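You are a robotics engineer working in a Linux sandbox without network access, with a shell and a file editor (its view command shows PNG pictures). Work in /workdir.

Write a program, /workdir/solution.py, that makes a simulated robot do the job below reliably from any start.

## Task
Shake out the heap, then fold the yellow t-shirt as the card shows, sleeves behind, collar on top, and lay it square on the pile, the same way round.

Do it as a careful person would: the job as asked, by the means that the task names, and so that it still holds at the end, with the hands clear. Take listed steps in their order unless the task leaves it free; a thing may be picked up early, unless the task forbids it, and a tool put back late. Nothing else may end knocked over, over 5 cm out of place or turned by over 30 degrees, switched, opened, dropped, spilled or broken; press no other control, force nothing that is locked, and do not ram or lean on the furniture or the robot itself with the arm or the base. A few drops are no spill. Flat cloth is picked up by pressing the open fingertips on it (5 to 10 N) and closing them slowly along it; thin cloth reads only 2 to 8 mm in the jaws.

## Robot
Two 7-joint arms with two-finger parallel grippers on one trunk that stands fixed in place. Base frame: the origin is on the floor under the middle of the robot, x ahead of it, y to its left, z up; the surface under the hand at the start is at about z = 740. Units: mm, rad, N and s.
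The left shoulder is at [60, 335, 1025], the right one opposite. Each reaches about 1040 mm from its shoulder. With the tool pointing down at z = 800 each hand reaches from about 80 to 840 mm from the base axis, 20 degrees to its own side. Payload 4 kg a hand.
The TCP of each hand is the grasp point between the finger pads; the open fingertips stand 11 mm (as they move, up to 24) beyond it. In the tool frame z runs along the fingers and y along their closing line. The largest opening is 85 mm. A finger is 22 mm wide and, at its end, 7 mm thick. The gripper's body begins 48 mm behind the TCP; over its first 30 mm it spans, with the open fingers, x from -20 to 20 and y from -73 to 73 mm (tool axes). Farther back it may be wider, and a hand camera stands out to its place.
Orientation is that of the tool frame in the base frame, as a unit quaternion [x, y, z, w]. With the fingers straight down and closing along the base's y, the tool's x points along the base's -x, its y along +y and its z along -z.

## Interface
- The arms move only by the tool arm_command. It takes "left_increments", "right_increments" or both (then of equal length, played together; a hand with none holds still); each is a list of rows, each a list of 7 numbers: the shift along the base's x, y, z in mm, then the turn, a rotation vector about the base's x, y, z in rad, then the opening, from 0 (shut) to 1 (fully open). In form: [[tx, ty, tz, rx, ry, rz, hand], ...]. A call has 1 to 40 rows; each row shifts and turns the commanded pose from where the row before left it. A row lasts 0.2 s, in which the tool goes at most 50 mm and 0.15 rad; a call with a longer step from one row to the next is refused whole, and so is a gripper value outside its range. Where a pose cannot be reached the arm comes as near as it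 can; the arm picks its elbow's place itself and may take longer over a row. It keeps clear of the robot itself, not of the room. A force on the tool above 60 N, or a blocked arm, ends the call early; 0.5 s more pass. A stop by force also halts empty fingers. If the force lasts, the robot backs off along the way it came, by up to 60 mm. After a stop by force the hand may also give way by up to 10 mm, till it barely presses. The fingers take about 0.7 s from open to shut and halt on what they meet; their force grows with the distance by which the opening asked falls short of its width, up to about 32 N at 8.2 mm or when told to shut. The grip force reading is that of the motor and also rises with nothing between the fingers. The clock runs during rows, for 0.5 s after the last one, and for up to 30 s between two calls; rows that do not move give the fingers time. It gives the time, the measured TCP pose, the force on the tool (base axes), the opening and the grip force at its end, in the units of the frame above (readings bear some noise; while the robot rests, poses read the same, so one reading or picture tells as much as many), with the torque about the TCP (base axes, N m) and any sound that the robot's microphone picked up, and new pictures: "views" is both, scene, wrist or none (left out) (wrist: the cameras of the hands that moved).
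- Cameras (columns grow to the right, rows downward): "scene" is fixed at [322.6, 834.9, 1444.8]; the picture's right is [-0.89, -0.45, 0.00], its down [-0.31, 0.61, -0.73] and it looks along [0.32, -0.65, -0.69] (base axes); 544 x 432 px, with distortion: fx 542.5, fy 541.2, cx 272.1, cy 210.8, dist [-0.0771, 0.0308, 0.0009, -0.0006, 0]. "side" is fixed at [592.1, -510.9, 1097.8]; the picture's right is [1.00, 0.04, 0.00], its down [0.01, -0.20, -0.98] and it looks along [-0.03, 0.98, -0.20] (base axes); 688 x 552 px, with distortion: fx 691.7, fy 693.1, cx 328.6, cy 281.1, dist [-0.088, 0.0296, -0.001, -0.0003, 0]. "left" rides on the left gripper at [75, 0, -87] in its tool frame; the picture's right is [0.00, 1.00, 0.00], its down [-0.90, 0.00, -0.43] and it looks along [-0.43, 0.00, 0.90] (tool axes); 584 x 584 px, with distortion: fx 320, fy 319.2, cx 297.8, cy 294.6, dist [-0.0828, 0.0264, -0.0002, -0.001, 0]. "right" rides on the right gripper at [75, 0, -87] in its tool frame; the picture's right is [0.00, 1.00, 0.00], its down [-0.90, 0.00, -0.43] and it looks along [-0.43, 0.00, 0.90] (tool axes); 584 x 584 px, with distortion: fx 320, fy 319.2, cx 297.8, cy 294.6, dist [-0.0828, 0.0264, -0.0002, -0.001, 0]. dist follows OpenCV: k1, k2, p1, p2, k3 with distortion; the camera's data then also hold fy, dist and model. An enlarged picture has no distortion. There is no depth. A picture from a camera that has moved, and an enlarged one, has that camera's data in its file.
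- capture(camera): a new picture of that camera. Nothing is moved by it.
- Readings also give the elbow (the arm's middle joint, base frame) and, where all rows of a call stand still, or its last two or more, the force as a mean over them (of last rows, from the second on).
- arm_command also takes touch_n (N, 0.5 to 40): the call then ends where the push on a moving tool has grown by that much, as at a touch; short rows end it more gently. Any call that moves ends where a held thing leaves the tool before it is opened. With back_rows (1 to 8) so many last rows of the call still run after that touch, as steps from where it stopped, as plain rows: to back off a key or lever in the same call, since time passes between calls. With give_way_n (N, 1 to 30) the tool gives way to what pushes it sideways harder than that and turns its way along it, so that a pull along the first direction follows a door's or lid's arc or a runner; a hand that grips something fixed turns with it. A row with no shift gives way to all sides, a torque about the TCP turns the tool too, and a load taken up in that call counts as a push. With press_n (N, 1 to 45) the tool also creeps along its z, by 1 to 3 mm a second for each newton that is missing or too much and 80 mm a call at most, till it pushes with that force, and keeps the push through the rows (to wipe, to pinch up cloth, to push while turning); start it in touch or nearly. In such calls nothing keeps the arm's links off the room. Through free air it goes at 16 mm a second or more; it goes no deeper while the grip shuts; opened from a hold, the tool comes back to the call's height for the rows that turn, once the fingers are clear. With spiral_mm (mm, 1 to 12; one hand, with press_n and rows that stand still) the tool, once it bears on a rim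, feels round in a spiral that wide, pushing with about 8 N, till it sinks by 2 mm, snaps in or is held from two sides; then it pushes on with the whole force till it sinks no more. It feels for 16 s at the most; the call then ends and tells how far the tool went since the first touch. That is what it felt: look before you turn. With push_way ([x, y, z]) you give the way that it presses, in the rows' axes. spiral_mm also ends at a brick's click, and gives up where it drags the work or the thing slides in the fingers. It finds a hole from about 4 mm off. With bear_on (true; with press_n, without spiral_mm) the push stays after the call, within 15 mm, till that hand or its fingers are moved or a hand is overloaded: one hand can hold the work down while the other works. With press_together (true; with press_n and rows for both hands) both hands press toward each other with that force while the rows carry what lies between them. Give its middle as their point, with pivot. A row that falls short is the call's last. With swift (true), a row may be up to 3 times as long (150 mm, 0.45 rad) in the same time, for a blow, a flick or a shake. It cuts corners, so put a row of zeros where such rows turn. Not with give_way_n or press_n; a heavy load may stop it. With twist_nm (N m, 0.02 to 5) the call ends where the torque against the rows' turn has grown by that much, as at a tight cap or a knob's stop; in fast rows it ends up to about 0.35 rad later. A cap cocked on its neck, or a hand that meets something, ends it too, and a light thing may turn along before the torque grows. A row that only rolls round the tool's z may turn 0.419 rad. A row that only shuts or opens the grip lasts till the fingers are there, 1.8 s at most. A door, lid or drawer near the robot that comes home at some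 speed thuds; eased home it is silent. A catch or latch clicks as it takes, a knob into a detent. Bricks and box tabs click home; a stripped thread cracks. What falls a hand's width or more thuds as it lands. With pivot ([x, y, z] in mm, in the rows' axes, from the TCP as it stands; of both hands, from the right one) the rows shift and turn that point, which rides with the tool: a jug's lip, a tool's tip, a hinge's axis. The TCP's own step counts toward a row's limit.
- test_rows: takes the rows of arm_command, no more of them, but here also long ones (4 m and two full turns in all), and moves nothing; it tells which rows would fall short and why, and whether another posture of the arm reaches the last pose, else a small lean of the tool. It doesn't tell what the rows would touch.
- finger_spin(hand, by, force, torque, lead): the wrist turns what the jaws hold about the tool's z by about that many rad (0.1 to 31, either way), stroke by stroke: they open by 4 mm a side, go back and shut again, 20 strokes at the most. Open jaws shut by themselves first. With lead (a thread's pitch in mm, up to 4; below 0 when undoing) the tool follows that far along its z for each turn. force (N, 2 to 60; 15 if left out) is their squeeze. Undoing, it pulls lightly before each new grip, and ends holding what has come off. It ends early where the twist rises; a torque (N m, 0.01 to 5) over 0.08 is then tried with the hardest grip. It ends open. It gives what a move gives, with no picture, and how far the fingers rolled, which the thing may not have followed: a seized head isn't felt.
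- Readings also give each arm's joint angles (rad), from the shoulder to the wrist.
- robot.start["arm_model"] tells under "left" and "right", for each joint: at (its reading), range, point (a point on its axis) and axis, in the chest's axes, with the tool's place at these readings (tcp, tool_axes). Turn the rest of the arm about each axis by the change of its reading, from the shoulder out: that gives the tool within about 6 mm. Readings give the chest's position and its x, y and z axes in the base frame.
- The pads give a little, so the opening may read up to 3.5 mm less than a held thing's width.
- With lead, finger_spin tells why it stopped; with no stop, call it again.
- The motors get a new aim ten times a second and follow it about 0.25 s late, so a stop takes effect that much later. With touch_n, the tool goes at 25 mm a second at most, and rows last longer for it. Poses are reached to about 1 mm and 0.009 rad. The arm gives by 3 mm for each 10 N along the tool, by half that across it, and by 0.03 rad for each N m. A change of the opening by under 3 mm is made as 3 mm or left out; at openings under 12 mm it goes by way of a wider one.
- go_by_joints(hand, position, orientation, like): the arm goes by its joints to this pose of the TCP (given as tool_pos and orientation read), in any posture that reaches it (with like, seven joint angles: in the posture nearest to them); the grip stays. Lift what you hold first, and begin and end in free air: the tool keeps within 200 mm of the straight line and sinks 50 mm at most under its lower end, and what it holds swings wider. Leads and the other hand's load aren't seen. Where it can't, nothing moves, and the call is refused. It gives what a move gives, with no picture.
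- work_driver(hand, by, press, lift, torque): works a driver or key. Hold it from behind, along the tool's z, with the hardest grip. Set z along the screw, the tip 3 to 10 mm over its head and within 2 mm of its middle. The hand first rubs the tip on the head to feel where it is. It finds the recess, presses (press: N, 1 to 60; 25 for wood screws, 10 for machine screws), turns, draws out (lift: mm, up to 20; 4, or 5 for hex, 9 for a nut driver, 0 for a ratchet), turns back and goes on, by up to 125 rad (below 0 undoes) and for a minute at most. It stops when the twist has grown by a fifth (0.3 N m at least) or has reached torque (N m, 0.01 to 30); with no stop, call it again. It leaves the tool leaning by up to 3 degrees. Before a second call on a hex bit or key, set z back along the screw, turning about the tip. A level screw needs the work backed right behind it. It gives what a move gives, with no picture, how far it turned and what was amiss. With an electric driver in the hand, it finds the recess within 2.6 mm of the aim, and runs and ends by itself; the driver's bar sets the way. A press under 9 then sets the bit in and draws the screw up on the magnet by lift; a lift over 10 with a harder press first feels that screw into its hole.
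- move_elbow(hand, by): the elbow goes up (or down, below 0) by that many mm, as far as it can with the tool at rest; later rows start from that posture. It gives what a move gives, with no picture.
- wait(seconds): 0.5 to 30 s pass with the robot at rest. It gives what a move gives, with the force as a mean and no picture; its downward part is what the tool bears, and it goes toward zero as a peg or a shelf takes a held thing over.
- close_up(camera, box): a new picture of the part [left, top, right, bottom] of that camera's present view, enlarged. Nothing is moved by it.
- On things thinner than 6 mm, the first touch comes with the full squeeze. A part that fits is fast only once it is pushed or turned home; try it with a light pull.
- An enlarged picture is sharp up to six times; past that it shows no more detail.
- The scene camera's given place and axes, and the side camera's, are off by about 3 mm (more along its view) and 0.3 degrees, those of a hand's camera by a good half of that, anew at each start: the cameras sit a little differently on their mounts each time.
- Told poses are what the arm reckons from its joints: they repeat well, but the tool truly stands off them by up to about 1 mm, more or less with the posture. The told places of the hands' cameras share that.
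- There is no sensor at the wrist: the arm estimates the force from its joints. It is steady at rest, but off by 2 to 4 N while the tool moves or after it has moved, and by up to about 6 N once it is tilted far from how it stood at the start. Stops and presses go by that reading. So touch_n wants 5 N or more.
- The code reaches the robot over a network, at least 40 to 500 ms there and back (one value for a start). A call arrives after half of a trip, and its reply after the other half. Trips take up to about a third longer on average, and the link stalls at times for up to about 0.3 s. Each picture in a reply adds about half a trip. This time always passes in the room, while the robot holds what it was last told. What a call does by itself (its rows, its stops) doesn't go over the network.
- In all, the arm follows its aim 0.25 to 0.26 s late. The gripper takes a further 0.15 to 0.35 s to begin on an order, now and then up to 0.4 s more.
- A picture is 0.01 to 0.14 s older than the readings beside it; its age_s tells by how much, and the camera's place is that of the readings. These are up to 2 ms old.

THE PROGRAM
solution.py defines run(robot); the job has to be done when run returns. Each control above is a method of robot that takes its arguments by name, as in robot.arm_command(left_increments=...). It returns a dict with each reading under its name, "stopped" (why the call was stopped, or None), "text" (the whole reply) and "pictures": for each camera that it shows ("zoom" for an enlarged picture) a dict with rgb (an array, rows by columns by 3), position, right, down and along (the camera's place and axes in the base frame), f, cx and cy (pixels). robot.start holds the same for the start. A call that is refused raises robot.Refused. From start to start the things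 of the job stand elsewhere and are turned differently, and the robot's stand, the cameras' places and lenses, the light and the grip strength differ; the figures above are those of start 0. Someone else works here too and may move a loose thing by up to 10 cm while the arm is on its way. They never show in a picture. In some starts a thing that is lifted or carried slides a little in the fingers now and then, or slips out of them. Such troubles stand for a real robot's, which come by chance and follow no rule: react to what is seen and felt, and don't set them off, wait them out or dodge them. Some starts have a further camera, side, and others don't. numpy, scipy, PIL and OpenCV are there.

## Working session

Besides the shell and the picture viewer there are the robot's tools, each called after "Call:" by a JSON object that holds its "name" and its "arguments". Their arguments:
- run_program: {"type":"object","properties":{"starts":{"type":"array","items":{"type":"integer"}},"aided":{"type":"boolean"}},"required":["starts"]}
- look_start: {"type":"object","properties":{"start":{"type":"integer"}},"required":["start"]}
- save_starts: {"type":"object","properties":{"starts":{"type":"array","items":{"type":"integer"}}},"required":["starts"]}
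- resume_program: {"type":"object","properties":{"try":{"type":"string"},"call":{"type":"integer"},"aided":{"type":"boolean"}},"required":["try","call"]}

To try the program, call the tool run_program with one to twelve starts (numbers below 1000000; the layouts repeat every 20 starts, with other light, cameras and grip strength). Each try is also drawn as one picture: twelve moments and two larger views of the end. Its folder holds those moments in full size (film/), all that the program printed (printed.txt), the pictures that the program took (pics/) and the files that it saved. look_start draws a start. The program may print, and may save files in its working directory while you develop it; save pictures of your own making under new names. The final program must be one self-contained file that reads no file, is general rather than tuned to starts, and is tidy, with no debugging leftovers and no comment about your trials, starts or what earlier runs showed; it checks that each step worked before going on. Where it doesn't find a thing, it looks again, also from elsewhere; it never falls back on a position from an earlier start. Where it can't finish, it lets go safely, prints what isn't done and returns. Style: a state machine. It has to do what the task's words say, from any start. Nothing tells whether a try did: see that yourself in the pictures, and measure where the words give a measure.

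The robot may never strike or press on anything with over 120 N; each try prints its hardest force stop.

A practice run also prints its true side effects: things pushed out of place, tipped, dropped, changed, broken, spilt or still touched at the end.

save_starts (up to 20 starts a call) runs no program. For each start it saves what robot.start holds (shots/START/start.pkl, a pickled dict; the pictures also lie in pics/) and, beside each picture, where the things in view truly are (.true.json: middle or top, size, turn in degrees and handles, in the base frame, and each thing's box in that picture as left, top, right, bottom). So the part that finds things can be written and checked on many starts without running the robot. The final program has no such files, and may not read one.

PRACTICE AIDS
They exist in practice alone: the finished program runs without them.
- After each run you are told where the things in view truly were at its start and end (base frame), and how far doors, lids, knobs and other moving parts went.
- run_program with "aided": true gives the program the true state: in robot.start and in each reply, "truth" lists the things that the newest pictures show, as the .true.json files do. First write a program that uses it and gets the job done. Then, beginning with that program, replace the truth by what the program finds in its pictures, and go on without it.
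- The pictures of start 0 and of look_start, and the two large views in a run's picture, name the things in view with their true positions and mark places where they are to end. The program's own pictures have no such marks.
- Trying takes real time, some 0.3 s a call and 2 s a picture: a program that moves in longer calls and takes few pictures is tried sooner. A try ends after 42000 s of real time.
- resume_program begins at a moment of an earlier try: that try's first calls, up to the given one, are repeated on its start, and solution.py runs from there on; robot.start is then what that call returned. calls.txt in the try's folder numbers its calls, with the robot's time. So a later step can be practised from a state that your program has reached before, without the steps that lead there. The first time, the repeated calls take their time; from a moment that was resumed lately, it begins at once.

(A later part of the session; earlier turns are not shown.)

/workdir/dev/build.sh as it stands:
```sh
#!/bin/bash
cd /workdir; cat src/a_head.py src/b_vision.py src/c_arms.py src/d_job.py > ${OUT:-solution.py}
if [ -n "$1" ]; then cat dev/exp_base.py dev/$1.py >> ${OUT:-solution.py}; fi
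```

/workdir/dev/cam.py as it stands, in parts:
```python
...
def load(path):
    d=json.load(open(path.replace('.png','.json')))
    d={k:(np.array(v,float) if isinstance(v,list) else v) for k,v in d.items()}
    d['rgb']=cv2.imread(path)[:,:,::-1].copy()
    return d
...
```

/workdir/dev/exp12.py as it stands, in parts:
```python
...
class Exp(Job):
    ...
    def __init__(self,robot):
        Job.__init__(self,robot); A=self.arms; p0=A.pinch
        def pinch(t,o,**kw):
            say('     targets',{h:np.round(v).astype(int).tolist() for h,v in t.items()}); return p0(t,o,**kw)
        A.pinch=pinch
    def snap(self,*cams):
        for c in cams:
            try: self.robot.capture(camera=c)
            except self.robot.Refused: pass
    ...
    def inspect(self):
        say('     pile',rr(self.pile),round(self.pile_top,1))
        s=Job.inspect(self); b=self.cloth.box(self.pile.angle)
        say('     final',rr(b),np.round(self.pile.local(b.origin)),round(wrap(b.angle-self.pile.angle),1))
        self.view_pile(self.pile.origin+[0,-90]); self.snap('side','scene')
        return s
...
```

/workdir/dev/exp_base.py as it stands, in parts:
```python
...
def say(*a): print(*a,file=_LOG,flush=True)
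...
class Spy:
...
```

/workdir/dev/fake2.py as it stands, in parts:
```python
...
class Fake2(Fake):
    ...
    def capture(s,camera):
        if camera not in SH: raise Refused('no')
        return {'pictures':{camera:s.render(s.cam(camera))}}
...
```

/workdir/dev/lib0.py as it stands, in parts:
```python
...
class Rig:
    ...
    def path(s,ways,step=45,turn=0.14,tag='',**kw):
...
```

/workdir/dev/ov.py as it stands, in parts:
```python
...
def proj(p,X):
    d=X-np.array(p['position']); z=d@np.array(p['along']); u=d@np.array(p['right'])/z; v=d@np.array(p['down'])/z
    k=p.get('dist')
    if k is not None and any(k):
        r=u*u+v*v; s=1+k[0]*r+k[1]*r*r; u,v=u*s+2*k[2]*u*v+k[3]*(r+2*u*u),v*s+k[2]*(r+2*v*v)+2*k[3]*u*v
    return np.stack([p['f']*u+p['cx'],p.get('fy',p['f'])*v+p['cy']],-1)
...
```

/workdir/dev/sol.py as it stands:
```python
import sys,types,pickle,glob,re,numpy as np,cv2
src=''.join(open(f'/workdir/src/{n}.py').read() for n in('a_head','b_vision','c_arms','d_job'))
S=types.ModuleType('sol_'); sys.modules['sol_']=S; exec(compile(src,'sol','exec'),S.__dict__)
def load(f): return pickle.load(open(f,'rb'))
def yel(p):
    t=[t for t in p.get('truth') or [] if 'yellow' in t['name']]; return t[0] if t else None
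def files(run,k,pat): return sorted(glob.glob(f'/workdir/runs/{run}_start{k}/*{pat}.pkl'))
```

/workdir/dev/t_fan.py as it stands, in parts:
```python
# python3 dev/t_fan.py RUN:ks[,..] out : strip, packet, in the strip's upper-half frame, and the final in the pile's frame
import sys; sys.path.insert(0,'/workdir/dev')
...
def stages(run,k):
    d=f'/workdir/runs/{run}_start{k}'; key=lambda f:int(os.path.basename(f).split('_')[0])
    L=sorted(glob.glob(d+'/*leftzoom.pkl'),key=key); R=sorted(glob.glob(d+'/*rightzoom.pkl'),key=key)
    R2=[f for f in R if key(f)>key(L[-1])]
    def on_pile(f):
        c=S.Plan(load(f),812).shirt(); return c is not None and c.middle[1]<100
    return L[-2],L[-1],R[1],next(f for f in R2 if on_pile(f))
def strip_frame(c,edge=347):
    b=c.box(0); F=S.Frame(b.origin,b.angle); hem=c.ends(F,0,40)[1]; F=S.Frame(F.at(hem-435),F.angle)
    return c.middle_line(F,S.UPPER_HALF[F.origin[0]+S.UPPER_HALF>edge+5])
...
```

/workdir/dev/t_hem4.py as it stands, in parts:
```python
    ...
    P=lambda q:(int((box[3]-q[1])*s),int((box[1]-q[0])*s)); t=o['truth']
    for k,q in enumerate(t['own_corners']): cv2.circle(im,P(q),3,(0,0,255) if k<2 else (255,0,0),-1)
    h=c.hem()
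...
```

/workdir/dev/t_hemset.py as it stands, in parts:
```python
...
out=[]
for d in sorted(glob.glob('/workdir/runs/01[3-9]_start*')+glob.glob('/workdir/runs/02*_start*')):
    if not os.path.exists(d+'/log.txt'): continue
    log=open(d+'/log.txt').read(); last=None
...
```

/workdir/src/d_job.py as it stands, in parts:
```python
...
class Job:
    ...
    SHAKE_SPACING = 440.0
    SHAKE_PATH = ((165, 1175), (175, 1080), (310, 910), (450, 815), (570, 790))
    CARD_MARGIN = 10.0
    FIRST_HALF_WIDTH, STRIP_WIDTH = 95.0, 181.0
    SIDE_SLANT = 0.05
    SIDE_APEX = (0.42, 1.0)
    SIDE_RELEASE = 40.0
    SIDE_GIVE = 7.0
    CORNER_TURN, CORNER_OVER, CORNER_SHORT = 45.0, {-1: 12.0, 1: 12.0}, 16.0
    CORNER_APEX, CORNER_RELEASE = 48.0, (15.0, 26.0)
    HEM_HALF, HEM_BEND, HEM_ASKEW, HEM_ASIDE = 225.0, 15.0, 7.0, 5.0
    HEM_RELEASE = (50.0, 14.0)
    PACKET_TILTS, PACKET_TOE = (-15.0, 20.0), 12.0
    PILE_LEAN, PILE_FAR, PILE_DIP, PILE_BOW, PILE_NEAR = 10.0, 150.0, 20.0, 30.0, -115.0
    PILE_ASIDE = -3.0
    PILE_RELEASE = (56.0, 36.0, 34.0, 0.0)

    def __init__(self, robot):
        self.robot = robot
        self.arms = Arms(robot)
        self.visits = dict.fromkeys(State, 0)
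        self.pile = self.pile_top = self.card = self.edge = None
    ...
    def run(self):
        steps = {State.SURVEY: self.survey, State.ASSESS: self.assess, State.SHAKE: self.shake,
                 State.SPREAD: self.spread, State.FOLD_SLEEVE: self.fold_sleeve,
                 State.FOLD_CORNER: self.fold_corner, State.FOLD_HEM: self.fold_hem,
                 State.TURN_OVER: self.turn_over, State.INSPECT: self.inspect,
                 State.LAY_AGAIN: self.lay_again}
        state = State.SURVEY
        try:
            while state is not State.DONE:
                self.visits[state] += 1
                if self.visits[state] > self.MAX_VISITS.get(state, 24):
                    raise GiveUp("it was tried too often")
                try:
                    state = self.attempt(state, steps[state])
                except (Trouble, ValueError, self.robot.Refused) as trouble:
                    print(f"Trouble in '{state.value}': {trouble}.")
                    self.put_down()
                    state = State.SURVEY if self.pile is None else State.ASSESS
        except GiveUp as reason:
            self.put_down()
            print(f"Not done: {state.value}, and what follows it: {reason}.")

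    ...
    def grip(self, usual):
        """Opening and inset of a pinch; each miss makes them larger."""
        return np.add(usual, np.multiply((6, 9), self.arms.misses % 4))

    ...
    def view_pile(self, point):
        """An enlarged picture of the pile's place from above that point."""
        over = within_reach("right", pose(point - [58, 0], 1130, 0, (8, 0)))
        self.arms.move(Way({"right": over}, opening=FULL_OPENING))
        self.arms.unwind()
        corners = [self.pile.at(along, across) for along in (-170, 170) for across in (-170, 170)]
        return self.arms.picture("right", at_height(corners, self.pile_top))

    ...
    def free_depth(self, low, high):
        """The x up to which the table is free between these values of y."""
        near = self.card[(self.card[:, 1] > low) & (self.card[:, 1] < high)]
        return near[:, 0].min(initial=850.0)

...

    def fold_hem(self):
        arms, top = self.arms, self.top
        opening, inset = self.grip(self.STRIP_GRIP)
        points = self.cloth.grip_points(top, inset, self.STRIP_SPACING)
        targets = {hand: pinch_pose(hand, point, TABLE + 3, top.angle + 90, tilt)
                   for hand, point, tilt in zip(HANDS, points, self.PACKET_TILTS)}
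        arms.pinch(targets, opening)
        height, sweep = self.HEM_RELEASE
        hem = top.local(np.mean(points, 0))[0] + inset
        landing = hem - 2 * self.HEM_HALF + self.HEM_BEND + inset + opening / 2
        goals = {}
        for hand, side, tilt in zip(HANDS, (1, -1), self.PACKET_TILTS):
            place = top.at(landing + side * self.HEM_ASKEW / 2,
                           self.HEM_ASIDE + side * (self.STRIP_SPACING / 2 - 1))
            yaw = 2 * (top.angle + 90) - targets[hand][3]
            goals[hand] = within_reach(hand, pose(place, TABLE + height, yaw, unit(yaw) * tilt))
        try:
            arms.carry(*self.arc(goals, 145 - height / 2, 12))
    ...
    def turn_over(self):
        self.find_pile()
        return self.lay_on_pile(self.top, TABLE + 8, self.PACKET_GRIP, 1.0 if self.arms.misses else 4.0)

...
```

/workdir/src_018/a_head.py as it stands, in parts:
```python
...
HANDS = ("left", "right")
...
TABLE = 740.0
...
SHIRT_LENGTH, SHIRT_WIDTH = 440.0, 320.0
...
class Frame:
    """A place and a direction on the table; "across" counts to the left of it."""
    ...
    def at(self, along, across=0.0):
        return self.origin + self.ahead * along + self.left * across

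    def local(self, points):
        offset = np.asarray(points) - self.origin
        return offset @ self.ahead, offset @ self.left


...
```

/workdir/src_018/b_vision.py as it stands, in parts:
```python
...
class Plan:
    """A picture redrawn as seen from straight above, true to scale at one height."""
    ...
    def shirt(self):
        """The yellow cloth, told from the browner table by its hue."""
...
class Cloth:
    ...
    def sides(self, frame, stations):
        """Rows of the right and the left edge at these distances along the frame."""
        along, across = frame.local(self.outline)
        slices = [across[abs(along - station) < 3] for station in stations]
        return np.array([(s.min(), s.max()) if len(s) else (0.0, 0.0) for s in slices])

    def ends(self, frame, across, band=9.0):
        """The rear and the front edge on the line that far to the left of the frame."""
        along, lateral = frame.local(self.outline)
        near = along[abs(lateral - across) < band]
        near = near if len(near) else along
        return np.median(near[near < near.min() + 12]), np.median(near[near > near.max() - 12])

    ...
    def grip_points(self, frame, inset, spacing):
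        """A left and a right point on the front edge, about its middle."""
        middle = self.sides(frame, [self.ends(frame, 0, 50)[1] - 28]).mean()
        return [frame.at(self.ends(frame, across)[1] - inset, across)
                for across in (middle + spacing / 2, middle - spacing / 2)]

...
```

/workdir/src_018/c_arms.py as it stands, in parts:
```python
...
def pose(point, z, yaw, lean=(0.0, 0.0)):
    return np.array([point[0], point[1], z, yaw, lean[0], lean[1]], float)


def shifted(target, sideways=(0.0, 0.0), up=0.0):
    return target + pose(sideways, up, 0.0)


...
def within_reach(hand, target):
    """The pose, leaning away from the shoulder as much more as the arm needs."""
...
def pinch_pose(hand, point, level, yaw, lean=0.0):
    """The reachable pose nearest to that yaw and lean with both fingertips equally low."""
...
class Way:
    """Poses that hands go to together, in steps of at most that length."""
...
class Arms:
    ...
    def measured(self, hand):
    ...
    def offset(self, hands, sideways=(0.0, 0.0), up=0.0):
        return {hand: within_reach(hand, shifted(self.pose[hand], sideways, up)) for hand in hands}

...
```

```bash
cd /workdir; ls runs/015_start100/pics | tail -12 | tr '\n' ' '; cat > dev/t_fan2.py <<'EOF'
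from t_fan import *
rows=[]
for d in sorted(glob.glob('/workdir/runs/01[459]_start*')+glob.glob('/workdir/runs/02*_start*')):
    run,k=os.path.basename(d).split('_start')
    if not os.path.exists(d+'/log.txt'): continue
    log=open(d+'/log.txt').read(); m=re.search(r'pile \(\[(\d+), (-?\d+)\], ([-\d.]+).*\n(?:.*\n)*?\s+truth \d+_inspect_rightzoom (.*)',log[log.find('[turn_over.lay_on_pile]'):]) if '[turn_over.lay_on_pile]' in log else None
    if not m or 'FORCED' in log: continue
    P=S.Frame(np.array([float(m[1]),float(m[2])]),float(m[3])); T=eval(m[4])
    L=sorted(glob.glob(d+'/*leftzoom.pkl')); 
    if 'fold_hem' not in L[-1]: continue
    st,pk=load(L[-2]),load(L[-1]); c=S.Plan(st,742).shirt(); F=strip_frame(c); cp=S.Plan(pk,754).shirt()
    g=lambda t,F:(np.array(F.local(np.array(t['own_corners'])[:2,:2])).T,np.array(F.local(np.array(t['neck'])[:2])))
    hs,ns=g(yel(st),F); hp,np_=g(yel(pk),F); hf,nf=g(T,P)
    e=c.sides(F,[400]).ravel(); off=hs[:,1].mean()-e.mean()   # corners' mean relative to the outline
    s=np.arange(-60,61,15.); sl,of=np.polyfit(s,[cp.ends(F,x)[1] for x in s],1)
    w=re.search(r'\[turn_over.lay_on_pile\] .*? w([\d.]+) .*? w([\d.]+) ',log)
    r=dict(name=f'{run}:{k:>3}',hemR=e[0],hemL=e[1],neck=ns[1],off=off,foldskew=np.degrees(sl),table=hp[:,1].mean()-off,
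      dw=float(w[1])-float(w[2]),fin_hem=hf[:,1].mean()-off,fin_neck=nf[1]-ns[1],short=nf[0]-hf[:,0].mean(),short0=hp[:,0].mean()-np_[0],pile=P.angle,ang=F.angle)
    r['fan']=r['fin_hem']-r['fin_neck']; rows.append(r)
K=list(rows[0]); print('       ',*[f'{k[:7]:>7}' for k in K[1:]])
for r in sorted(rows,key=lambda r:r['fan']): print(r['name'],*[f'{r[k]:7.0f}' if k not in('foldskew','dw') else f'{r[k]:7.1f}' for k in K[1:]])
A={k:np.array([r[k] for r in rows]) for k in K[1:]}
print('mean   ',*[f'{A[k].mean():7.1f}' for k in K[1:]]); print('sd     ',*[f'{A[k].std():7.1f}' for k in K[1:]]); print('corr   ',*[f"{np.corrcoef(A[k],A['fan'])[0,1]:7.2f}" for k in K[1:]])
pickle.dump(rows,open('/workdir/out/fan.pkl','wb'))
EOF
cd dev; python3 t_fan2.py
```

```text
           hemR    hemL    neck     off foldske   table      dw fin_hem fin_nec   short  short0    pile     ang     fan
015:104     -86      72      15       1     2.7      -6    -0.2     -18      15       7     -12      -7       1     -33
015:100     -78      75      -0       4     1.3     -16     1.7     -13      16     -20      -9      -2      -6     -28
015:102     -77      79      -5      -9    -0.1       2     0.9      -2      22     -29     -46      10     -13     -24
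015:114     -79      74       3      -5     0.1      -5    -1.0     -23      -7      -3     -25     -20      -7     -16
015:103     -75      72       2      -2    -0.7      -6     0.8     -16      -2      -5     -13     -17     -11     -14
015:115     -92      69       1      -5     0.5     -12     0.7      -9       5      -3     -10      14      -4     -14
015:107     -79      61       3       1     3.5      -5     0.5     -17      -7      -7     -22      24     -19     -10
015:117     -75      92       3      14    -0.5      -3    -1.2     -13      -3      56      15       3      -7      -9
015:113     -83      71       2     -12    -0.5      -5    -0.8     -16     -13      28      -7      15      -5      -3
015:116     -69      90      12      -0     0.8      -0    -1.2      10      -7      58      24      -8     -10      16
015:106     -79      76       3     -19    -1.2       4     0.0      18      -2      44      28      17     -16      20
mean      -79.2    75.6     3.5    -3.1     0.5    -4.6     0.0    -9.0     1.5    11.4    -7.0     2.7    -8.8   -10.5
sd          5.7     8.4     5.1     8.3     1.4     5.4     0.9    12.1    10.9    28.8    20.9    14.0     5.4    15.9
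corr       0.39    0.31    0.15   -0.41   -0.42    0.59   -0.47    0.73   -0.65    0.75    0.74    0.26   -0.48    1.00ls: cannot access 'runs/015_start100/pics': No such file or directory
```

```bash
cd /workdir; cat dev/st.py; cd dev; python3 - <<'EOF'
s=open('t_fan.py').read()
s=s.replace("""next(f for f in R2 if on_pile(f))""","""next((f for f in R2 if on_pile(f)),R[1])""")
open('t_fan.py','w').write(s)
EOF
python3 t_fan.py 016:121,122,123,127,129,120,124,125,126,128,130,131 ../out/a.png 12
```

```text
# python3 dev/st.py RUN ks pattern z0 z1 out : plane-sweep height maps from the last two pictures of that pattern
import sys; sys.path.insert(0,'/workdir/dev')
from sol import *
import ov
from scipy import ndimage as ni
def height(a,b,z0,z1,half=150):
    zm=(z0+z1)/2; c=S.Plan(a,zm).shirt(); cx,cy=c.middle.round().astype(int); box=(cx-half,cx+half,cy-half,cy+half)
    zs=np.arange(z0,z1,2.); sc=[]; ims=[]
    for z in zs:
        A,B=(ov.ortho(p,*box,1.0,z).astype(np.float32) for p in(a,b)); ims.append(A)
        A,B=(np.log(I[...,:2].sum(-1)+8) for I in(A,B)); A,B=(ni.gaussian_filter(I,.8)-ni.gaussian_filter(I,4) for I in(A,B))
        g=lambda I:ni.gaussian_filter(I,5)
        sc.append(g(A*B)/np.sqrt(g(A*A)*g(B*B)+1e-12))
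    sc=np.array(sc); i=sc.argmax(0); H=ni.median_filter(zs[i],9); im=np.take_along_axis(np.array(ims),((H-z0)/2).astype(int)[None,...,None],0)[0]
    r,g,b=np.moveaxis(cv2.GaussianBlur(ims[len(zs)//2],(0,0),1.3),-1,0)
    m=c.mask[cx+half-150:cx-half-150:-1,cy+half+350:cy-half+350:-1]>0
    return H,m,ims[len(zs)//2]
if __name__=='__main__':
    run,ks,pat,z0,z1,out=sys.argv[1:7]; z0,z1=float(z0),float(z1); T=[];Bm=[]
    for k in ks.split(','):
        fs=files(run,k,pat)
        if len(fs)<2: continue
        H,m,im=height(load(fs[-2]),load(fs[-1]),z0,z1); mi=ni.binary_erosion(m,iterations=14)
        p=np.percentile(H[mi],[3,25,50,75,99]); print(k,p)
        C=cv2.applyColorMap(((H-z0)/(z1-z0)*255).astype(np.uint8),cv2.COLORMAP_TURBO); C[~m]=0; cv2.putText(C,k,(4,16),0,.6,(255,255,255),1)
        T.append(np.clip(im[...,::-1]*215/np.percentile(im,98),0,255).astype(np.uint8)); Bm.append(C)
    n=min(len(T),6); rows=[]
    for i in range(0,len(T),n): pad=[T[0]*0]*(n-len(T[i:i+n])); rows+=T[i:i+n]+pad+Bm[i:i+n]+pad
    ov.grid([cv2.resize(r,None,fx=.85,fy=.85) for r in rows],n,out)
```

View /workdir/out/a.png

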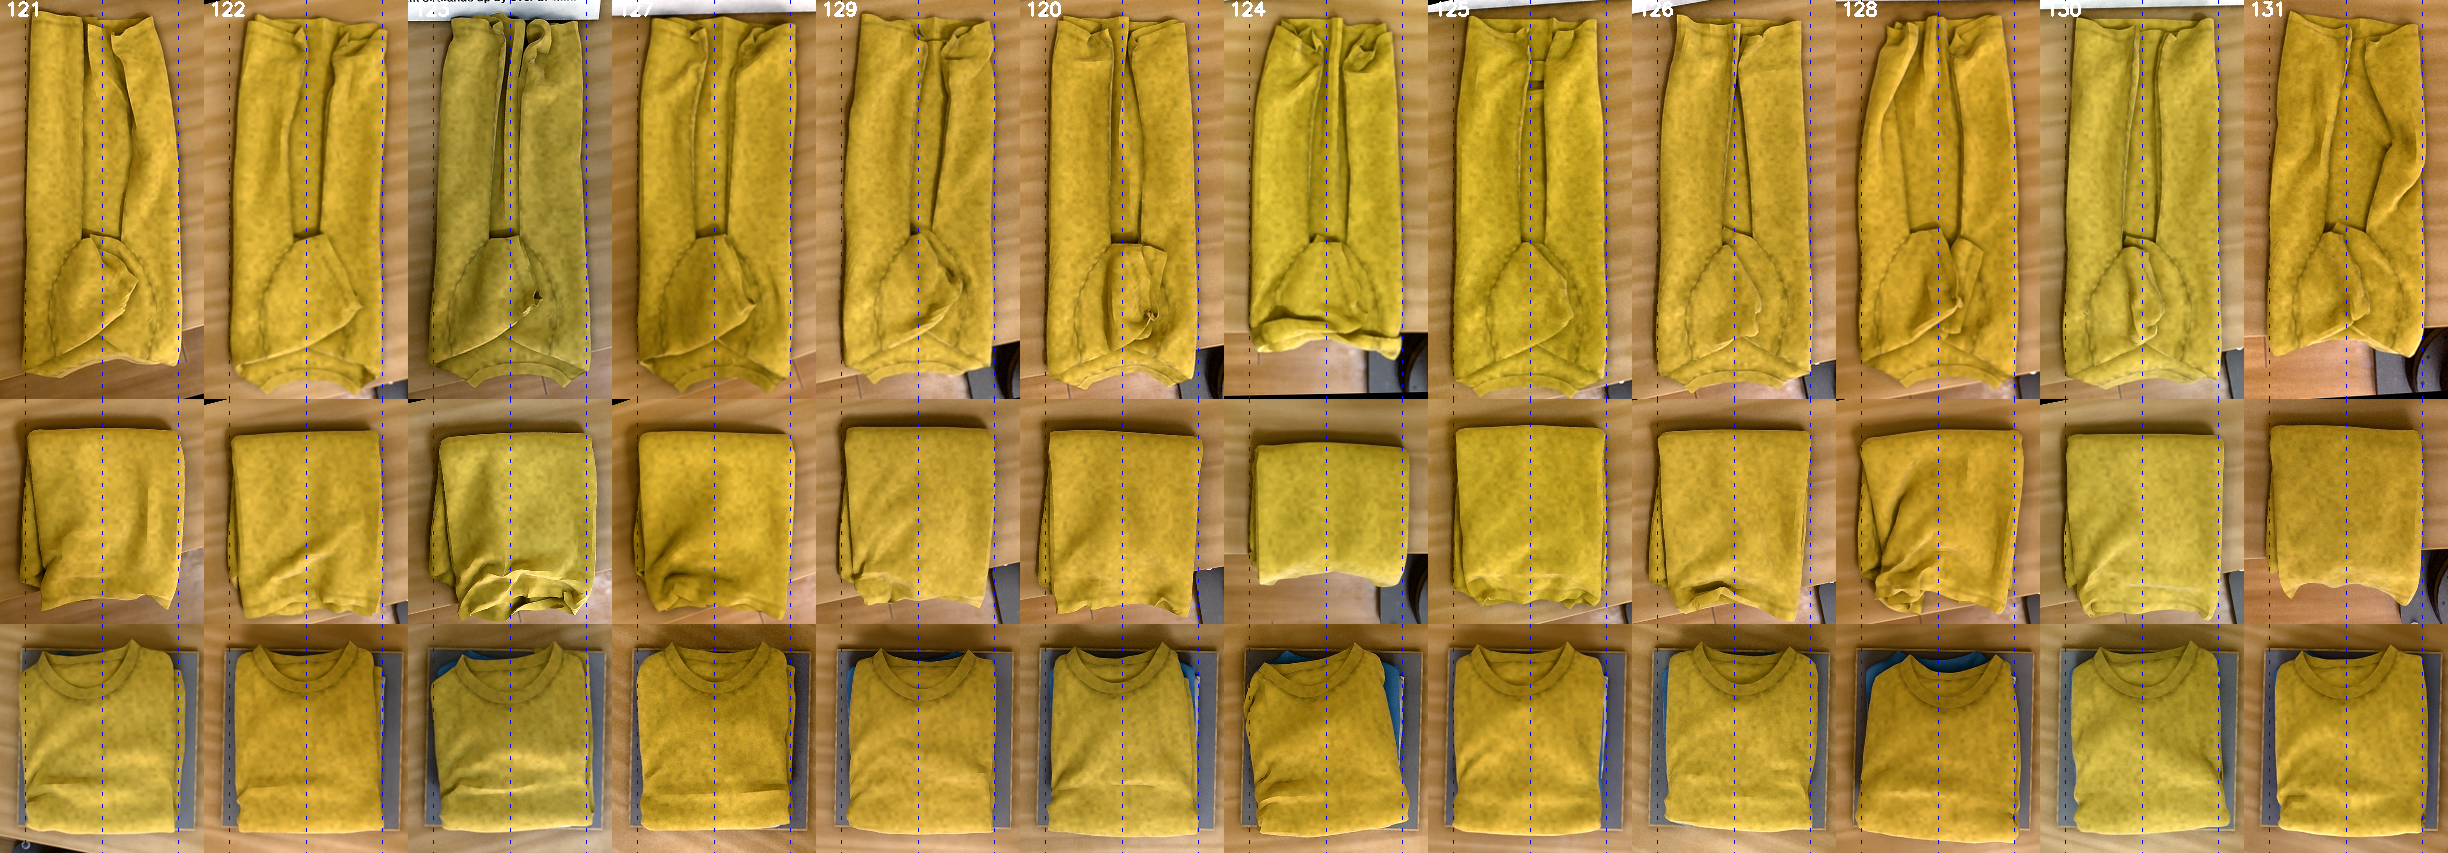

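```bash
cd /workdir; python3 - <<'EOF'
import cv2,json,numpy as np,sys
sys.path.insert(0,'dev'); import ov
f='runs/018_start139/pics/000_scene'; p=json.load(open(f+'.json')); im=cv2.resize(cv2.imread(f+'.png'),None,fx=2,fy=2,interpolation=cv2.INTER_CUBIC)
a,b=np.array([705,575,740.]),np.array([800,160,740.]); n=np.array([.975,.223,0])
for slope,col in((50,(255,0,0)),(60,(0,255,0)),(70,(0,0,255))):
    t=n*266/np.tan(np.radians(slope))+[0,0,266]
    q=ov.proj(p,np.array([a,b,b+t,a+t]))*2; cv2.polylines(im,[np.int32(q)],True,col,1)
cv2.imwrite('out/a.png',im[100:800,:700])
EOF
grep -o '"name": "t-shirt folding card"[^}]*' -r shots/*/pics/000_scene.true.json 2>/dev/null | head -2 | cut -c1-400
```

```text
shots/11/pics/000_scene.true.json:"name": "t-shirt folding card", "centre": [872.0, 411.0, 873.0], "size": [420.0, 193.0, 265.0], "yaw": -84.0, "tilt": 0, "foot_top_z": [740.0, 1005.0], "box": [2, 82, 260, 316]
```

View /workdir/out/a.png

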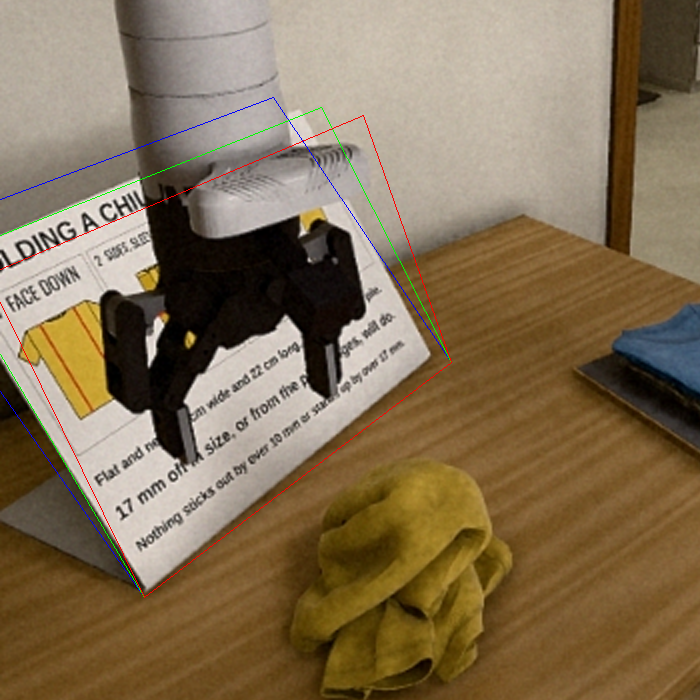

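```bash
cd /workdir; python3 - <<'EOF'
p='src/d_job.py'; s=open(p).read()
old=s[s.index("    def fold_hem(self):"):s.index("        height, sweep = self.HEM_RELEASE")]
new='''    def draw_onto_table(self, targets, hem):
        """Pull the strip by its held hem toward the card; folded over the table's edge, it would fall."""
        x, y = np.mean(list(targets.values()), 0)[:2]
        overhang = self.edge - self.top.at(hem - SHIRT_LENGTH)[0]
        draw = min(overhang - self.MOST_OVERHANG, self.free_depth(y - 75, y + 75) - 8 - x)
        if draw < 5:
            return targets
        ahead = self.top.ahead
        targets = {hand: shifted(target, ahead * draw) for hand, target in targets.items()}
        drawn = {hand: within_reach(hand, target + pose((0, 0), 32, 0, ahead * 15)) for hand, target in targets.items()}
        self.arms.carry(Way(self.arms.offset(HANDS, up=15), step=15), Way(drawn, step=15))
        self.top = Frame(self.top.at(draw), self.top.angle)
        return targets

    def fold_hem(self):
        arms, top = self.arms, self.top
        opening, inset = self.grip(self.STRIP_GRIP)
        points = self.cloth.grip_points(top, inset, self.STRIP_SPACING)
        hem = top.local(np.mean(points, 0))[0] + inset
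        targets = {hand: pinch_pose(hand, point, TABLE + 3, top.angle + 90, tilt)
                   for hand, point, tilt in zip(HANDS, points, self.PACKET_TILTS)}
        arms.pinch(targets, opening)
        targets = self.draw_onto_table(targets, hem)
        top = self.top
'''
s=s.replace(old,new).replace("        hem = top.local(np.mean(points, 0))[0] + inset\n        landing","        landing")
s=s.replace("45.0, {-1: 12.0, 1: 12.0}, 16.0","45.0, {-1: 27.0, 1: 15.0}, 16.0").replace("225.0, 15.0, 7.0, 5.0","225.0, 15.0, 7.0, 3.0")
s=s.replace("    HEM_RELEASE = (50.0, 14.0)\n","    HEM_RELEASE = (50.0, 14.0)\n    MOST_OVERHANG = 25.0\n")
open(p,'w').write(s)
b=open('dev/exp12.py').read()
b=b.replace("VAR={}","""VAR={k:dict(PACKET_SPACING=132.) for k in (2,3,16,18)}
_keep=Spy.keep
def keep(s,r,key,name):
    if key=='zoom': return _keep(s,r,key,name)
    s.calls+=1; return r
Spy.keep=keep""")
b=b.replace("        A.pinch=pinch\n","""        A.pinch=pinch; c0=A.carry
        def carry(*ways,**kw):
            f=sys._getframe(1).f_code.co_name
            if f=='draw_onto_table': c0(*ways); return self.stage('drawn')
            if f!='lay_on_pile': return c0(*ways,**kw)
            if len(ways)==4:
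                self.stage('pinched'); c0(*ways[:3]); self.stage('hanging'); c0(ways[3]); self.stage('far')
            else: c0(*ways); self.stage('laid')
        A.carry=carry
    def stage(self,name):
        t=[t for t in self.robot.capture(camera='scene').get('truth') or [] if 'yellow' in t['name']]
        say('     stage',name,{**({k:np.round(t[0][k],1).tolist() for k in('own_corners','neck')} if t else {}),**{h:np.round(self.arms.measured(h),1).tolist() for h in HANDS}})
""")
b=b.replace("self.view_pile(self.pile.origin+[0,-90]); self.snap('side','scene')","self.view_pile(self.pile.origin+[0,-90])")
open('dev/exp14.py','w').write(b)
EOF
awk 'length>120 {print FILENAME": "FNR}' src/*.py; dev/build.sh; python3 dev/fake2.py 19 13 4 2 2>&1 | grep -v -E "gap|j2|sing|go_by" | cut -c1-170 | tail; dev/build.sh exp14; (cd /tmp; python3 /workdir/dev/fake2.py 19 2>&1 | grep -v -E "gap|j2|sing|go_by" | cut -c1-170 | tail -5; grep -E "stage|strip top|draw" log.txt | cut -c1-200); sed -n 80,120p dev/fake2.py; df -h /workdir | tail -1
```

```text
   time 144 calls 58 pile (array([552.,  -5.]), -7.0)
== 13
The shirt is 179 x 219 mm, 10 mm and 0 degrees off the pile.
   time 147 calls 57 pile (array([526.,  -3.]), 15.0)
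== 4
The shirt is 178 x 218 mm, 10 mm and 1 degrees off the pile.
   time 142 calls 58 pile (array([536.,  -6.]), -7.0)
== 2
The shirt is 179 x 218 mm, 10 mm and 0 degrees off the pile.
   time 143 calls 57 pile (array([613.,  -4.]), 10.0)
== 19
Trouble in 'fold the hem up to the collar': no.
Trouble in 'fold the hem up to the collar': no.
Not done: fold a side in with its sleeve, and what follows it: it was tried too often.
   time 280 calls 110 pile (array([552.,  -5.]), -7.0)
        if camera not in SH: raise Refused('no')
        return {'pictures':{camera:s.render(s.cam(camera))}}
    def close_up(s,camera,box):
        assert 0<=box[0]<box[2]<=584 and 0<=box[1]<box[3]<=584,box
        c=s.cam(camera); g=584/(box[2]-box[0]); c.update(f=c['f']*g,cx=(c['cx']-box[0])*g,cy=(c['cy']-box[1])*g)
        return {'pictures':{'zoom':s.render(c)}}
if __name__=='__main__':
    src=open('/workdir/solution.py').read()
    for k in map(int,sys.argv[1:]):
        d=f'/tmp/dry/{k}'; os.system(f'rm -rf {d}; mkdir -p {d}'); os.chdir(d); g={'__name__':'sol'}
        import types; m=types.ModuleType('sol'); sys.modules['sol']=m; exec(compile(src,'solution.py','exec'),m.__dict__)
        print('==',k); f=Fake2(k); m.run(f); print('   time',round(f.st['time_s']),'calls',f.n,'pile',f.pile)
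        if os.path.exists('log.txt'):
            L=open('log.txt').read().split('\n')
            for i,l in enumerate(L):
                if 'WARN' in l: print('  ',L[i-1][:L[i-1].find('t=')],l.strip())
/dev/vda        252G  6.9G   75G   9% /grep: log.txt: No such file or directory
```

```bash
cd /workdir; python3 - <<'EOF'
b=open('dev/exp14.py').read()
b=b.replace("""        t=[t for t in self.robot.capture(camera='scene').get('truth') or [] if 'yellow' in t['name']]
""","""        try: t=[t for t in self.robot.capture(camera='scene').get('truth') or [] if 'yellow' in t['name']]
        except self.robot.Refused: t=[]
""")
open('dev/exp14.py','w').write(b)
EOF
dev/build.sh exp14; python3 dev/fake2.py 19 2 2>&1 | grep -v -E "gap|j2|sing|go_by" | cut -c1-170 | tail -7; grep -E "stage|strip top|draw" /tmp/dry/19/log.txt | cut -c1-200; cp -r src src_019
```

```text
== 19
The shirt is 178 x 218 mm, 10 mm and 0 degrees off the pile.
   time 146 calls 60 pile (array([552.,  -5.]), -7.0)
== 2
The shirt is 179 x 218 mm, 10 mm and 0 degrees off the pile.
   time 144 calls 59 pile (array([613.,  -4.]), 10.0)
     strip top ([255, 370], 0.0) [[-89, -89, -89, -89, -89, -89, -89, -89, -89, -89, -89], [89, 89, 89, 89, 89, 89, 89, 89, 89, 89, 89]]
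[fold_hem.draw_onto_table] #72 t=112 real=10 l:[727,425,775] F[0,0,0] w5.0 g0 J[-0.4,0.2,0.3,1.5,-0.1,1.5,-2.4] r:[727,315,775] F[0,0,0] w5.0 g0 J[0.9,0.4,0.1,1.3,-0.0,1.4,2.3]
     stage drawn {'left': [727.0, 425.0, 775.0, 90.0, 15.0, -16.0], 'right': [727.0, 315.0, 775.0, 84.0, 20.2, 49.7]}
     stage pinched {'left': [483.0, 425.0, 755.6, 89.7, -0.1, -16.0], 'right': [482.0, 315.0, 756.2, 89.7, 0.1, 20.0]}
     stage hanging {'left': [412.7, 425.3, 1026.7, 89.7, -0.1, -28.0], 'right': [412.3, 315.3, 1026.2, 89.7, 0.1, 32.0]}
     stage far {'left': [707.1, 28.4, 1026.7, 83.0, 2.0, -30.4], 'right': [693.7, -80.8, 1026.2, 83.0, 3.9, 31.8]}
     stage laid {'left': [487.5, 55.3, 841.4, 83.0, 8.0, -17.1], 'right': [474.6, -53.9, 841.4, 83.0, 12.4, 18.6]}
```

Call:
{"name": "run_program", "arguments": {"starts": [139,133,134,148,124,121,136,138,122,123,131,140], "aided": true}}

```text
start 139: the program ran to its end; ended at 217 s after 104 calls; force stops 0; side effects: none; picture: runs/019_start139/film.png
truly, at the start (base frame, mm): small yellow t-shirt middle [563.0, 421.0, 772.0], its own corners (two of the hem, then the upper outer ends) [[642.0, 425.0, 741.0], [570.0, 416.0, 741.0], [514.0, 519.0, 741.0], [618.0, 344.0, 741.0]], the middle of its top edge [479.0, 443.0, 745.0], 20% lying open; small folded blue t-shirt middle [552.0, -5.0, 785.0], turned -97.0 degrees; small folded cream t-shirt middle [550.0, -20.0, 764.0], turned -99.0 degrees; shirt pile board middle [550.0, -10.0, 747.0], turned -98.0 degrees; t-shirt folding card middle [859.0, 400.0, 873.0], turned -73.0 degrees
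truly, at the end (base frame, mm): small yellow t-shirt middle [536.0, -3.0, 812.0], its own corners (two of the hem, then the upper outer ends) [[638.0, 34.0, 803.0], [608.0, -33.0, 807.0], [539.0, -24.0, 814.0], [578.0, 18.0, 815.0]], the middle of its top edge [652.0, -24.0, 797.0], 29% lying open; t-shirt folding card middle [859.0, 400.0, 873.0], turned -73.0 degrees; small folded blue t-shirt middle [552.0, -5.0, 785.0], turned -97.0 degrees; small folded cream t-shirt middle [550.0, -20.0, 764.0], turned -99.0 degrees; shirt pile board middle [550.0, -10.0, 747.0], turned -98.0 degrees
The shirt is 205 x 228 mm, 2 mm and 2 degrees off the pile.

start 133: the program ran to its end; ended at 229 s after 111 calls; force stops 0; side effects: none; picture: runs/019_start133/film.png
truly, at the start (base frame, mm): small yellow t-shirt middle [563.0, 421.0, 772.0], its own corners (two of the hem, then the upper outer ends) [[642.0, 425.0, 741.0], [570.0, 416.0, 741.0], [514.0, 519.0, 741.0], [618.0, 344.0, 741.0]], the middle of its top edge [479.0, 443.0, 745.0], 20% lying open; small folded blue t-shirt middle [526.0, -3.0, 785.0], turned -75.0 degrees; small folded cream t-shirt middle [528.0, -5.0, 764.0], turned -77.0 degrees; shirt pile board middle [526.0, -8.0, 747.0], turned -76.0 degrees
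truly, at the end (base frame, mm): small yellow t-shirt middle [511.0, -7.0, 811.0], its own corners (two of the hem, then the upper outer ends) [[601.0, 40.0, 811.0], [628.0, -45.0, 805.0], [511.0, 41.0, 819.0], [547.0, -19.0, 813.0]], the middle of its top edge [616.0, 16.0, 802.0], 26% lying open; t-shirt folding card middle [876.0, 457.0, 873.0], turned -77.0 degrees; small folded blue t-shirt middle [526.0, -3.0, 785.0], turned -75.0 degrees; small folded cream t-shirt middle [528.0, -5.0, 764.0], turned -77.0 degrees; shirt pile board middle [526.0, -8.0, 747.0], turned -76.0 degrees
Missed in 'fold the hem up to the collar': the right hand caught too little cloth.
The shirt is 187 x 217 mm, 4 mm and 2 degrees off the pile.

start 134: the program ran to its end; ended at 210 s after 102 calls; force stops 0; side effects: none; picture: runs/019_start134/film.png
truly, at the start (base frame, mm): small yellow t-shirt middle [569.0, 439.0, 772.0], its own corners (two of the hem, then the upper outer ends) [[490.0, 434.0, 741.0], [562.0, 443.0, 741.0], [618.0, 341.0, 741.0], [514.0, 516.0, 741.0]], the middle of its top edge [653.0, 417.0, 745.0], 20% lying open; small folded blue t-shirt middle [575.0, -8.0, 785.0], turned -110.0 degrees; small folded cream t-shirt middle [569.0, -12.0, 764.0], turned -113.0 degrees; shirt pile board middle [572.0, -12.0, 747.0], turned -112.0 degrees
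truly, at the end (base frame, mm): small yellow t-shirt middle [558.0, -2.0, 809.0], its own corners (two of the hem, then the upper outer ends) [[655.0, -32.0, 803.0], [637.0, -74.0, 804.0], [600.0, 33.0, 810.0], [568.0, -10.0, 804.0]], the middle of its top edge [668.0, -26.0, 803.0], 25% lying open; t-shirt folding card middle [885.0, 447.0, 873.0], turned -90.0 degrees; small folded blue t-shirt middle [575.0, -8.0, 785.0], turned -110.0 degrees; small folded cream t-shirt middle [569.0, -12.0, 764.0], turned -113.0 degrees; shirt pile board middle [572.0, -12.0, 747.0], turned -112.0 degrees
The shirt is 174 x 224 mm, 4 mm and 1 degrees off the pile.

start 148: the program ran to its end; ended at 207 s after 102 calls; force stops 0; side effects: none; picture: runs/019_start148/film.png
truly, at the start (base frame, mm): small yellow t-shirt middle [569.0, 439.0, 772.0], its own corners (two of the hem, then the upper outer ends) [[490.0, 434.0, 741.0], [562.0, 443.0, 741.0], [618.0, 341.0, 741.0], [514.0, 516.0, 741.0]], the middle of its top edge [653.0, 417.0, 745.0], 20% lying open; small folded blue t-shirt middle [575.0, -2.0, 785.0], turned -99.0 degrees; small folded cream t-shirt middle [572.0, -15.0, 764.0], turned -102.0 degrees; shirt pile board middle [573.0, -7.0, 747.0], turned -100.0 degrees
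truly, at the end (base frame, mm): small yellow t-shirt middle [566.0, 1.0, 809.0], its own corners (two of the hem, then the upper outer ends) [[673.0, 31.0, 802.0], [644.0, -61.0, 802.0], [611.0, -2.0, 813.0], [581.0, -26.0, 811.0]], the middle of its top edge [682.0, -20.0, 797.0], 28% lying open; t-shirt folding card middle [922.0, 383.0, 873.0], turned -98.0 degrees; small folded blue t-shirt middle [575.0, -2.0, 785.0], turned -99.0 degrees; small folded cream t-shirt middle [572.0, -15.0, 764.0], turned -102.0 degrees; shirt pile board middle [573.0, -7.0, 747.0], turned -100.0 degrees
The shirt is 193 x 228 mm, 4 mm and 0 degrees off the pile.

start 124: the program ran to its end; ended at 200 s after 104 calls; force stops 0; side effects: none; picture: runs/019_start124/film.png
truly, at the start (base frame, mm): small yellow t-shirt middle [569.0, 439.0, 772.0], its own corners (two of the hem, then the upper outer ends) [[490.0, 434.0, 741.0], [562.0, 443.0, 741.0], [618.0, 341.0, 741.0], [514.0, 516.0, 741.0]], the middle of its top edge [653.0, 417.0, 745.0], 20% lying open; small folded blue t-shirt middle [536.0, -6.0, 785.0], turned -97.0 degrees; small folded cream t-shirt middle [533.0, -21.0, 764.0], turned -100.0 degrees; shirt pile board middle [534.0, -11.0, 747.0], turned -99.0 degrees
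truly, at the end (base frame, mm): small yellow t-shirt middle [510.0, -4.0, 810.0], its own corners (two of the hem, then the upper outer ends) [[625.0, 6.0, 804.0], [602.0, -63.0, 807.0], [529.0, 23.0, 812.0], [529.0, -56.0, 808.0]], the middle of its top edge [619.0, 1.0, 807.0], 25% lying open; t-shirt folding card middle [863.0, 342.0, 873.0], turned -81.0 degrees; small folded blue t-shirt middle [536.0, -6.0, 785.0], turned -97.0 degrees; small folded cream t-shirt middle [533.0, -21.0, 764.0], turned -100.0 degrees; shirt pile board middle [534.0, -11.0, 747.0], turned -99.0 degrees
The shirt is 184 x 214 mm, 12 mm and 3 degrees off the pile.

start 121: the program ran to its end; ended at 230 s after 104 calls; force stops 0; side effects: none; picture: runs/019_start121/film.png
truly, at the start (base frame, mm): small yellow t-shirt middle [563.0, 421.0, 772.0], its own corners (two of the hem, then the upper outer ends) [[642.0, 425.0, 741.0], [570.0, 416.0, 741.0], [514.0, 519.0, 741.0], [618.0, 344.0, 741.0]], the middle of its top edge [479.0, 443.0, 745.0], 20% lying open; small folded blue t-shirt middle [505.0, -7.0, 785.0], turned -79.0 degrees; small folded cream t-shirt middle [507.0, -9.0, 764.0], turned -82.0 degrees; shirt pile board middle [505.0, -12.0, 747.0], turned -80.0 degrees
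truly, at the end (base frame, mm): small yellow t-shirt middle [490.0, -10.0, 810.0], its own corners (two of the hem, then the upper outer ends) [[582.0, 19.0, 807.0], [597.0, -43.0, 806.0], [501.0, 38.0, 816.0], [516.0, -32.0, 810.0]], the middle of its top edge [601.0, 21.0, 797.0], 27% lying open; t-shirt folding card middle [854.0, 397.0, 873.0], turned -107.0 degrees; small folded blue t-shirt middle [505.0, -7.0, 785.0], turned -79.0 degrees; small folded cream t-shirt middle [507.0, -9.0, 764.0], turned -82.0 degrees; shirt pile board middle [505.0, -12.0, 747.0], turned -80.0 degrees
The shirt is 187 x 225 mm, 2 mm and 3 degrees off the pile.

start 136: the program ran to its end; ended at 196 s after 102 calls; force stops 0; side effects: none; picture: runs/019_start136/film.png
truly, at the start (base frame, mm): small yellow t-shirt middle [563.0, 421.0, 772.0], its own corners (two of the hem, then the upper outer ends) [[642.0, 425.0, 741.0], [570.0, 416.0, 741.0], [514.0, 519.0, 741.0], [618.0, 344.0, 741.0]], the middle of its top edge [479.0, 443.0, 745.0], 20% lying open; small folded blue t-shirt middle [594.0, -1.0, 785.0], turned -98.0 degrees; small folded cream t-shirt middle [592.0, -15.0, 764.0], turned -101.0 degrees; shirt pile board middle [593.0, -6.0, 747.0], turned -99.0 degrees
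truly, at the end (base frame, mm): small yellow t-shirt middle [576.0, -3.0, 811.0], its own corners (two of the hem, then the upper outer ends) [[664.0, 5.0, 805.0], [637.0, -31.0, 801.0], [596.0, 39.0, 826.0], [616.0, -19.0, 822.0]], the middle of its top edge [696.0, -26.0, 797.0], 27% lying open; t-shirt folding card middle [911.0, 303.0, 873.0], turned -89.0 degrees; small folded blue t-shirt middle [594.0, -1.0, 785.0], turned -98.0 degrees; small folded cream t-shirt middle [592.0, -15.0, 764.0], turned -101.0 degrees; shirt pile board middle [593.0, -6.0, 747.0], turned -99.0 degrees
The shirt is 185 x 235 mm, 6 mm and 1 degrees off the pile.

start 138: the program ran to its end; ended at 188 s after 96 calls; force stops 0; side effects: none; picture: runs/019_start138/film.png
truly, at the start (base frame, mm): small yellow t-shirt middle [563.0, 421.0, 772.0], its own corners (two of the hem, then the upper outer ends) [[642.0, 425.0, 741.0], [570.0, 416.0, 741.0], [514.0, 519.0, 741.0], [618.0, 344.0, 741.0]], the middle of its top edge [479.0, 443.0, 745.0], 20% lying open; small folded blue t-shirt middle [607.0, -14.0, 785.0], turned -83.0 degrees; small folded cream t-shirt middle [610.0, -18.0, 764.0], turned -85.0 degrees; shirt pile board middle [607.0, -19.0, 747.0], turned -84.0 degrees
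truly, at the end (base frame, mm): small yellow t-shirt middle [594.0, -15.0, 811.0], its own corners (two of the hem, then the upper outer ends) [[684.0, 46.0, 799.0], [653.0, -77.0, 801.0], [627.0, 12.0, 822.0], [604.0, -17.0, 802.0]], the middle of its top edge [723.0, 12.0, 793.0], 31% lying open; t-shirt folding card middle [895.0, 357.0, 873.0], turned -76.0 degrees; small folded blue t-shirt middle [607.0, -14.0, 785.0], turned -83.0 degrees; small folded cream t-shirt middle [610.0, -18.0, 764.0], turned -85.0 degrees; shirt pile board middle [607.0, -19.0, 747.0], turned -84.0 degrees
The shirt is 204 x 243 mm, 7 mm and 3 degrees off the pile.
Not done: it hasn't the size of the others.

start 122: the program ran to its end; ended at 198 s after 102 calls; force stops 0; side effects: none; picture: runs/019_start122/film.png
truly, at the start (base frame, mm): small yellow t-shirt middle [569.0, 439.0, 772.0], its own corners (two of the hem, then the upper outer ends) [[490.0, 434.0, 741.0], [562.0, 443.0, 741.0], [618.0, 341.0, 741.0], [514.0, 516.0, 741.0]], the middle of its top edge [653.0, 417.0, 745.0], 20% lying open; small folded blue t-shirt middle [613.0, -4.0, 785.0], turned -80.0 degrees; small folded cream t-shirt middle [615.0, -6.0, 764.0], turned -83.0 degrees; shirt pile board middle [613.0, -9.0, 747.0], turned -82.0 degrees
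truly, at the end (base frame, mm): small yellow t-shirt middle [603.0, -7.0, 809.0], its own corners (two of the hem, then the upper outer ends) [[697.0, 32.0, 802.0], [697.0, -21.0, 804.0], [673.0, -31.0, 812.0], [630.0, -46.0, 804.0]], the middle of its top edge [710.0, 27.0, 798.0], 26% lying open; small folded blue t-shirt middle [613.0, -4.0, 785.0], turned -80.0 degrees; small folded cream t-shirt middle [615.0, -6.0, 764.0], turned -83.0 degrees; t-shirt folding card middle [945.0, 442.0, 873.0], turned -91.0 degrees; shirt pile board middle [613.0, -9.0, 747.0], turned -82.0 degrees
The shirt is 182 x 227 mm, 4 mm and 2 degrees off the pile.

start 123: the program ran to its end; ended at 210 s after 102 calls; force stops 0; side effects: none; picture: runs/019_start123/film.png
truly, at the start (base frame, mm): small yellow t-shirt middle [569.0, 439.0, 772.0], its own corners (two of the hem, then the upper outer ends) [[490.0, 434.0, 741.0], [562.0, 443.0, 741.0], [618.0, 341.0, 741.0], [514.0, 516.0, 741.0]], the middle of its top edge [653.0, 417.0, 745.0], 20% lying open; small folded blue t-shirt middle [615.0, -6.0, 785.0], turned -107.0 degrees; small folded cream t-shirt middle [610.0, -13.0, 764.0], turned -110.0 degrees; shirt pile board middle [612.0, -10.0, 747.0], turned -108.0 degrees
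truly, at the end (base frame, mm): small yellow t-shirt middle [603.0, -10.0, 810.0], its own corners (two of the hem, then the upper outer ends) [[708.0, 7.0, 802.0], [683.0, -92.0, 807.0], [655.0, -33.0, 812.0], [636.0, -3.0, 827.0]], the middle of its top edge [702.0, -45.0, 797.0], 27% lying open; t-shirt folding card middle [871.0, 477.0, 873.0], turned -101.0 degrees; small folded blue t-shirt middle [615.0, -6.0, 785.0], turned -107.0 degrees; small folded cream t-shirt middle [610.0, -13.0, 764.0], turned -110.0 degrees; shirt pile board middle [612.0, -10.0, 747.0], turned -108.0 degrees
The shirt is 191 x 221 mm, 7 mm and 2 degrees off the pile.

start 131: the program ran to its end; ended at 257 s after 110 calls; force stops 0; side effects: none; picture: runs/019_start131/film.png
truly, at the start (base frame, mm): small yellow t-shirt middle [563.0, 421.0, 772.0], its own corners (two of the hem, then the upper outer ends) [[642.0, 425.0, 741.0], [570.0, 416.0, 741.0], [514.0, 519.0, 741.0], [618.0, 344.0, 741.0]], the middle of its top edge [479.0, 443.0, 745.0], 20% lying open; small folded blue t-shirt middle [600.0, -15.0, 785.0], turned -74.0 degrees; small folded cream t-shirt middle [602.0, -18.0, 764.0], turned -77.0 degrees; shirt pile board middle [600.0, -20.0, 747.0], turned -76.0 degrees
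truly, at the end (base frame, mm): small yellow t-shirt middle [504.0, 497.0, 754.0], its own corners (two of the hem, then the upper outer ends) [[656.0, 619.0, 752.0], [568.0, 428.0, 748.0], [542.0, 360.0, 747.0], [364.0, 516.0, 748.0]], the middle of its top edge [338.0, 458.0, 739.0], 42% lying open; small folded blue t-shirt middle [600.0, -15.0, 785.0], turned -74.0 degrees; small folded cream t-shirt middle [602.0, -18.0, 764.0], turned -77.0 degrees; shirt pile board middle [600.0, -20.0, 747.0], turned -76.0 degrees
Missed in 'fold the hem up to the collar': the right hand caught too little cloth.
Trouble in 'fold the hem up to the collar': the right hand holds no cloth.
Not done: shake out the heap, and what follows it: it was tried too often.

start 140: the program ran to its end; ended at 198 s after 104 calls; force stops 0; side effects: none; picture: runs/019_start140/film.png
truly, at the start (base frame, mm): small yellow t-shirt middle [569.0, 439.0, 772.0], its own corners (two of the hem, then the upper outer ends) [[490.0, 434.0, 741.0], [562.0, 443.0, 741.0], [618.0, 341.0, 741.0], [514.0, 516.0, 741.0]], the middle of its top edge [653.0, 417.0, 745.0], 20% lying open; small folded blue t-shirt middle [511.0, -29.0, 785.0], turned -92.0 degrees; small folded cream t-shirt middle [509.0, -40.0, 764.0], turned -95.0 degrees; shirt pile board middle [509.0, -34.0, 747.0], turned -93.0 degrees
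truly, at the end (base frame, mm): small yellow t-shirt middle [488.0, -40.0, 812.0], its own corners (two of the hem, then the upper outer ends) [[583.0, -36.0, 805.0], [573.0, -78.0, 812.0], [523.0, -18.0, 817.0], [492.0, -83.0, 807.0]], the middle of its top edge [600.0, -53.0, 797.0], 24% lying open; t-shirt folding card middle [899.0, 372.0, 873.0], turned -79.0 degrees; small folded blue t-shirt middle [511.0, -29.0, 785.0], turned -92.0 degrees; small folded cream t-shirt middle [509.0, -40.0, 764.0], turned -95.0 degrees; shirt pile board middle [509.0, -34.0, 747.0], turned -93.0 degrees
The shirt is 175 x 223 mm, 13 mm and 5 degrees off the pile.
```

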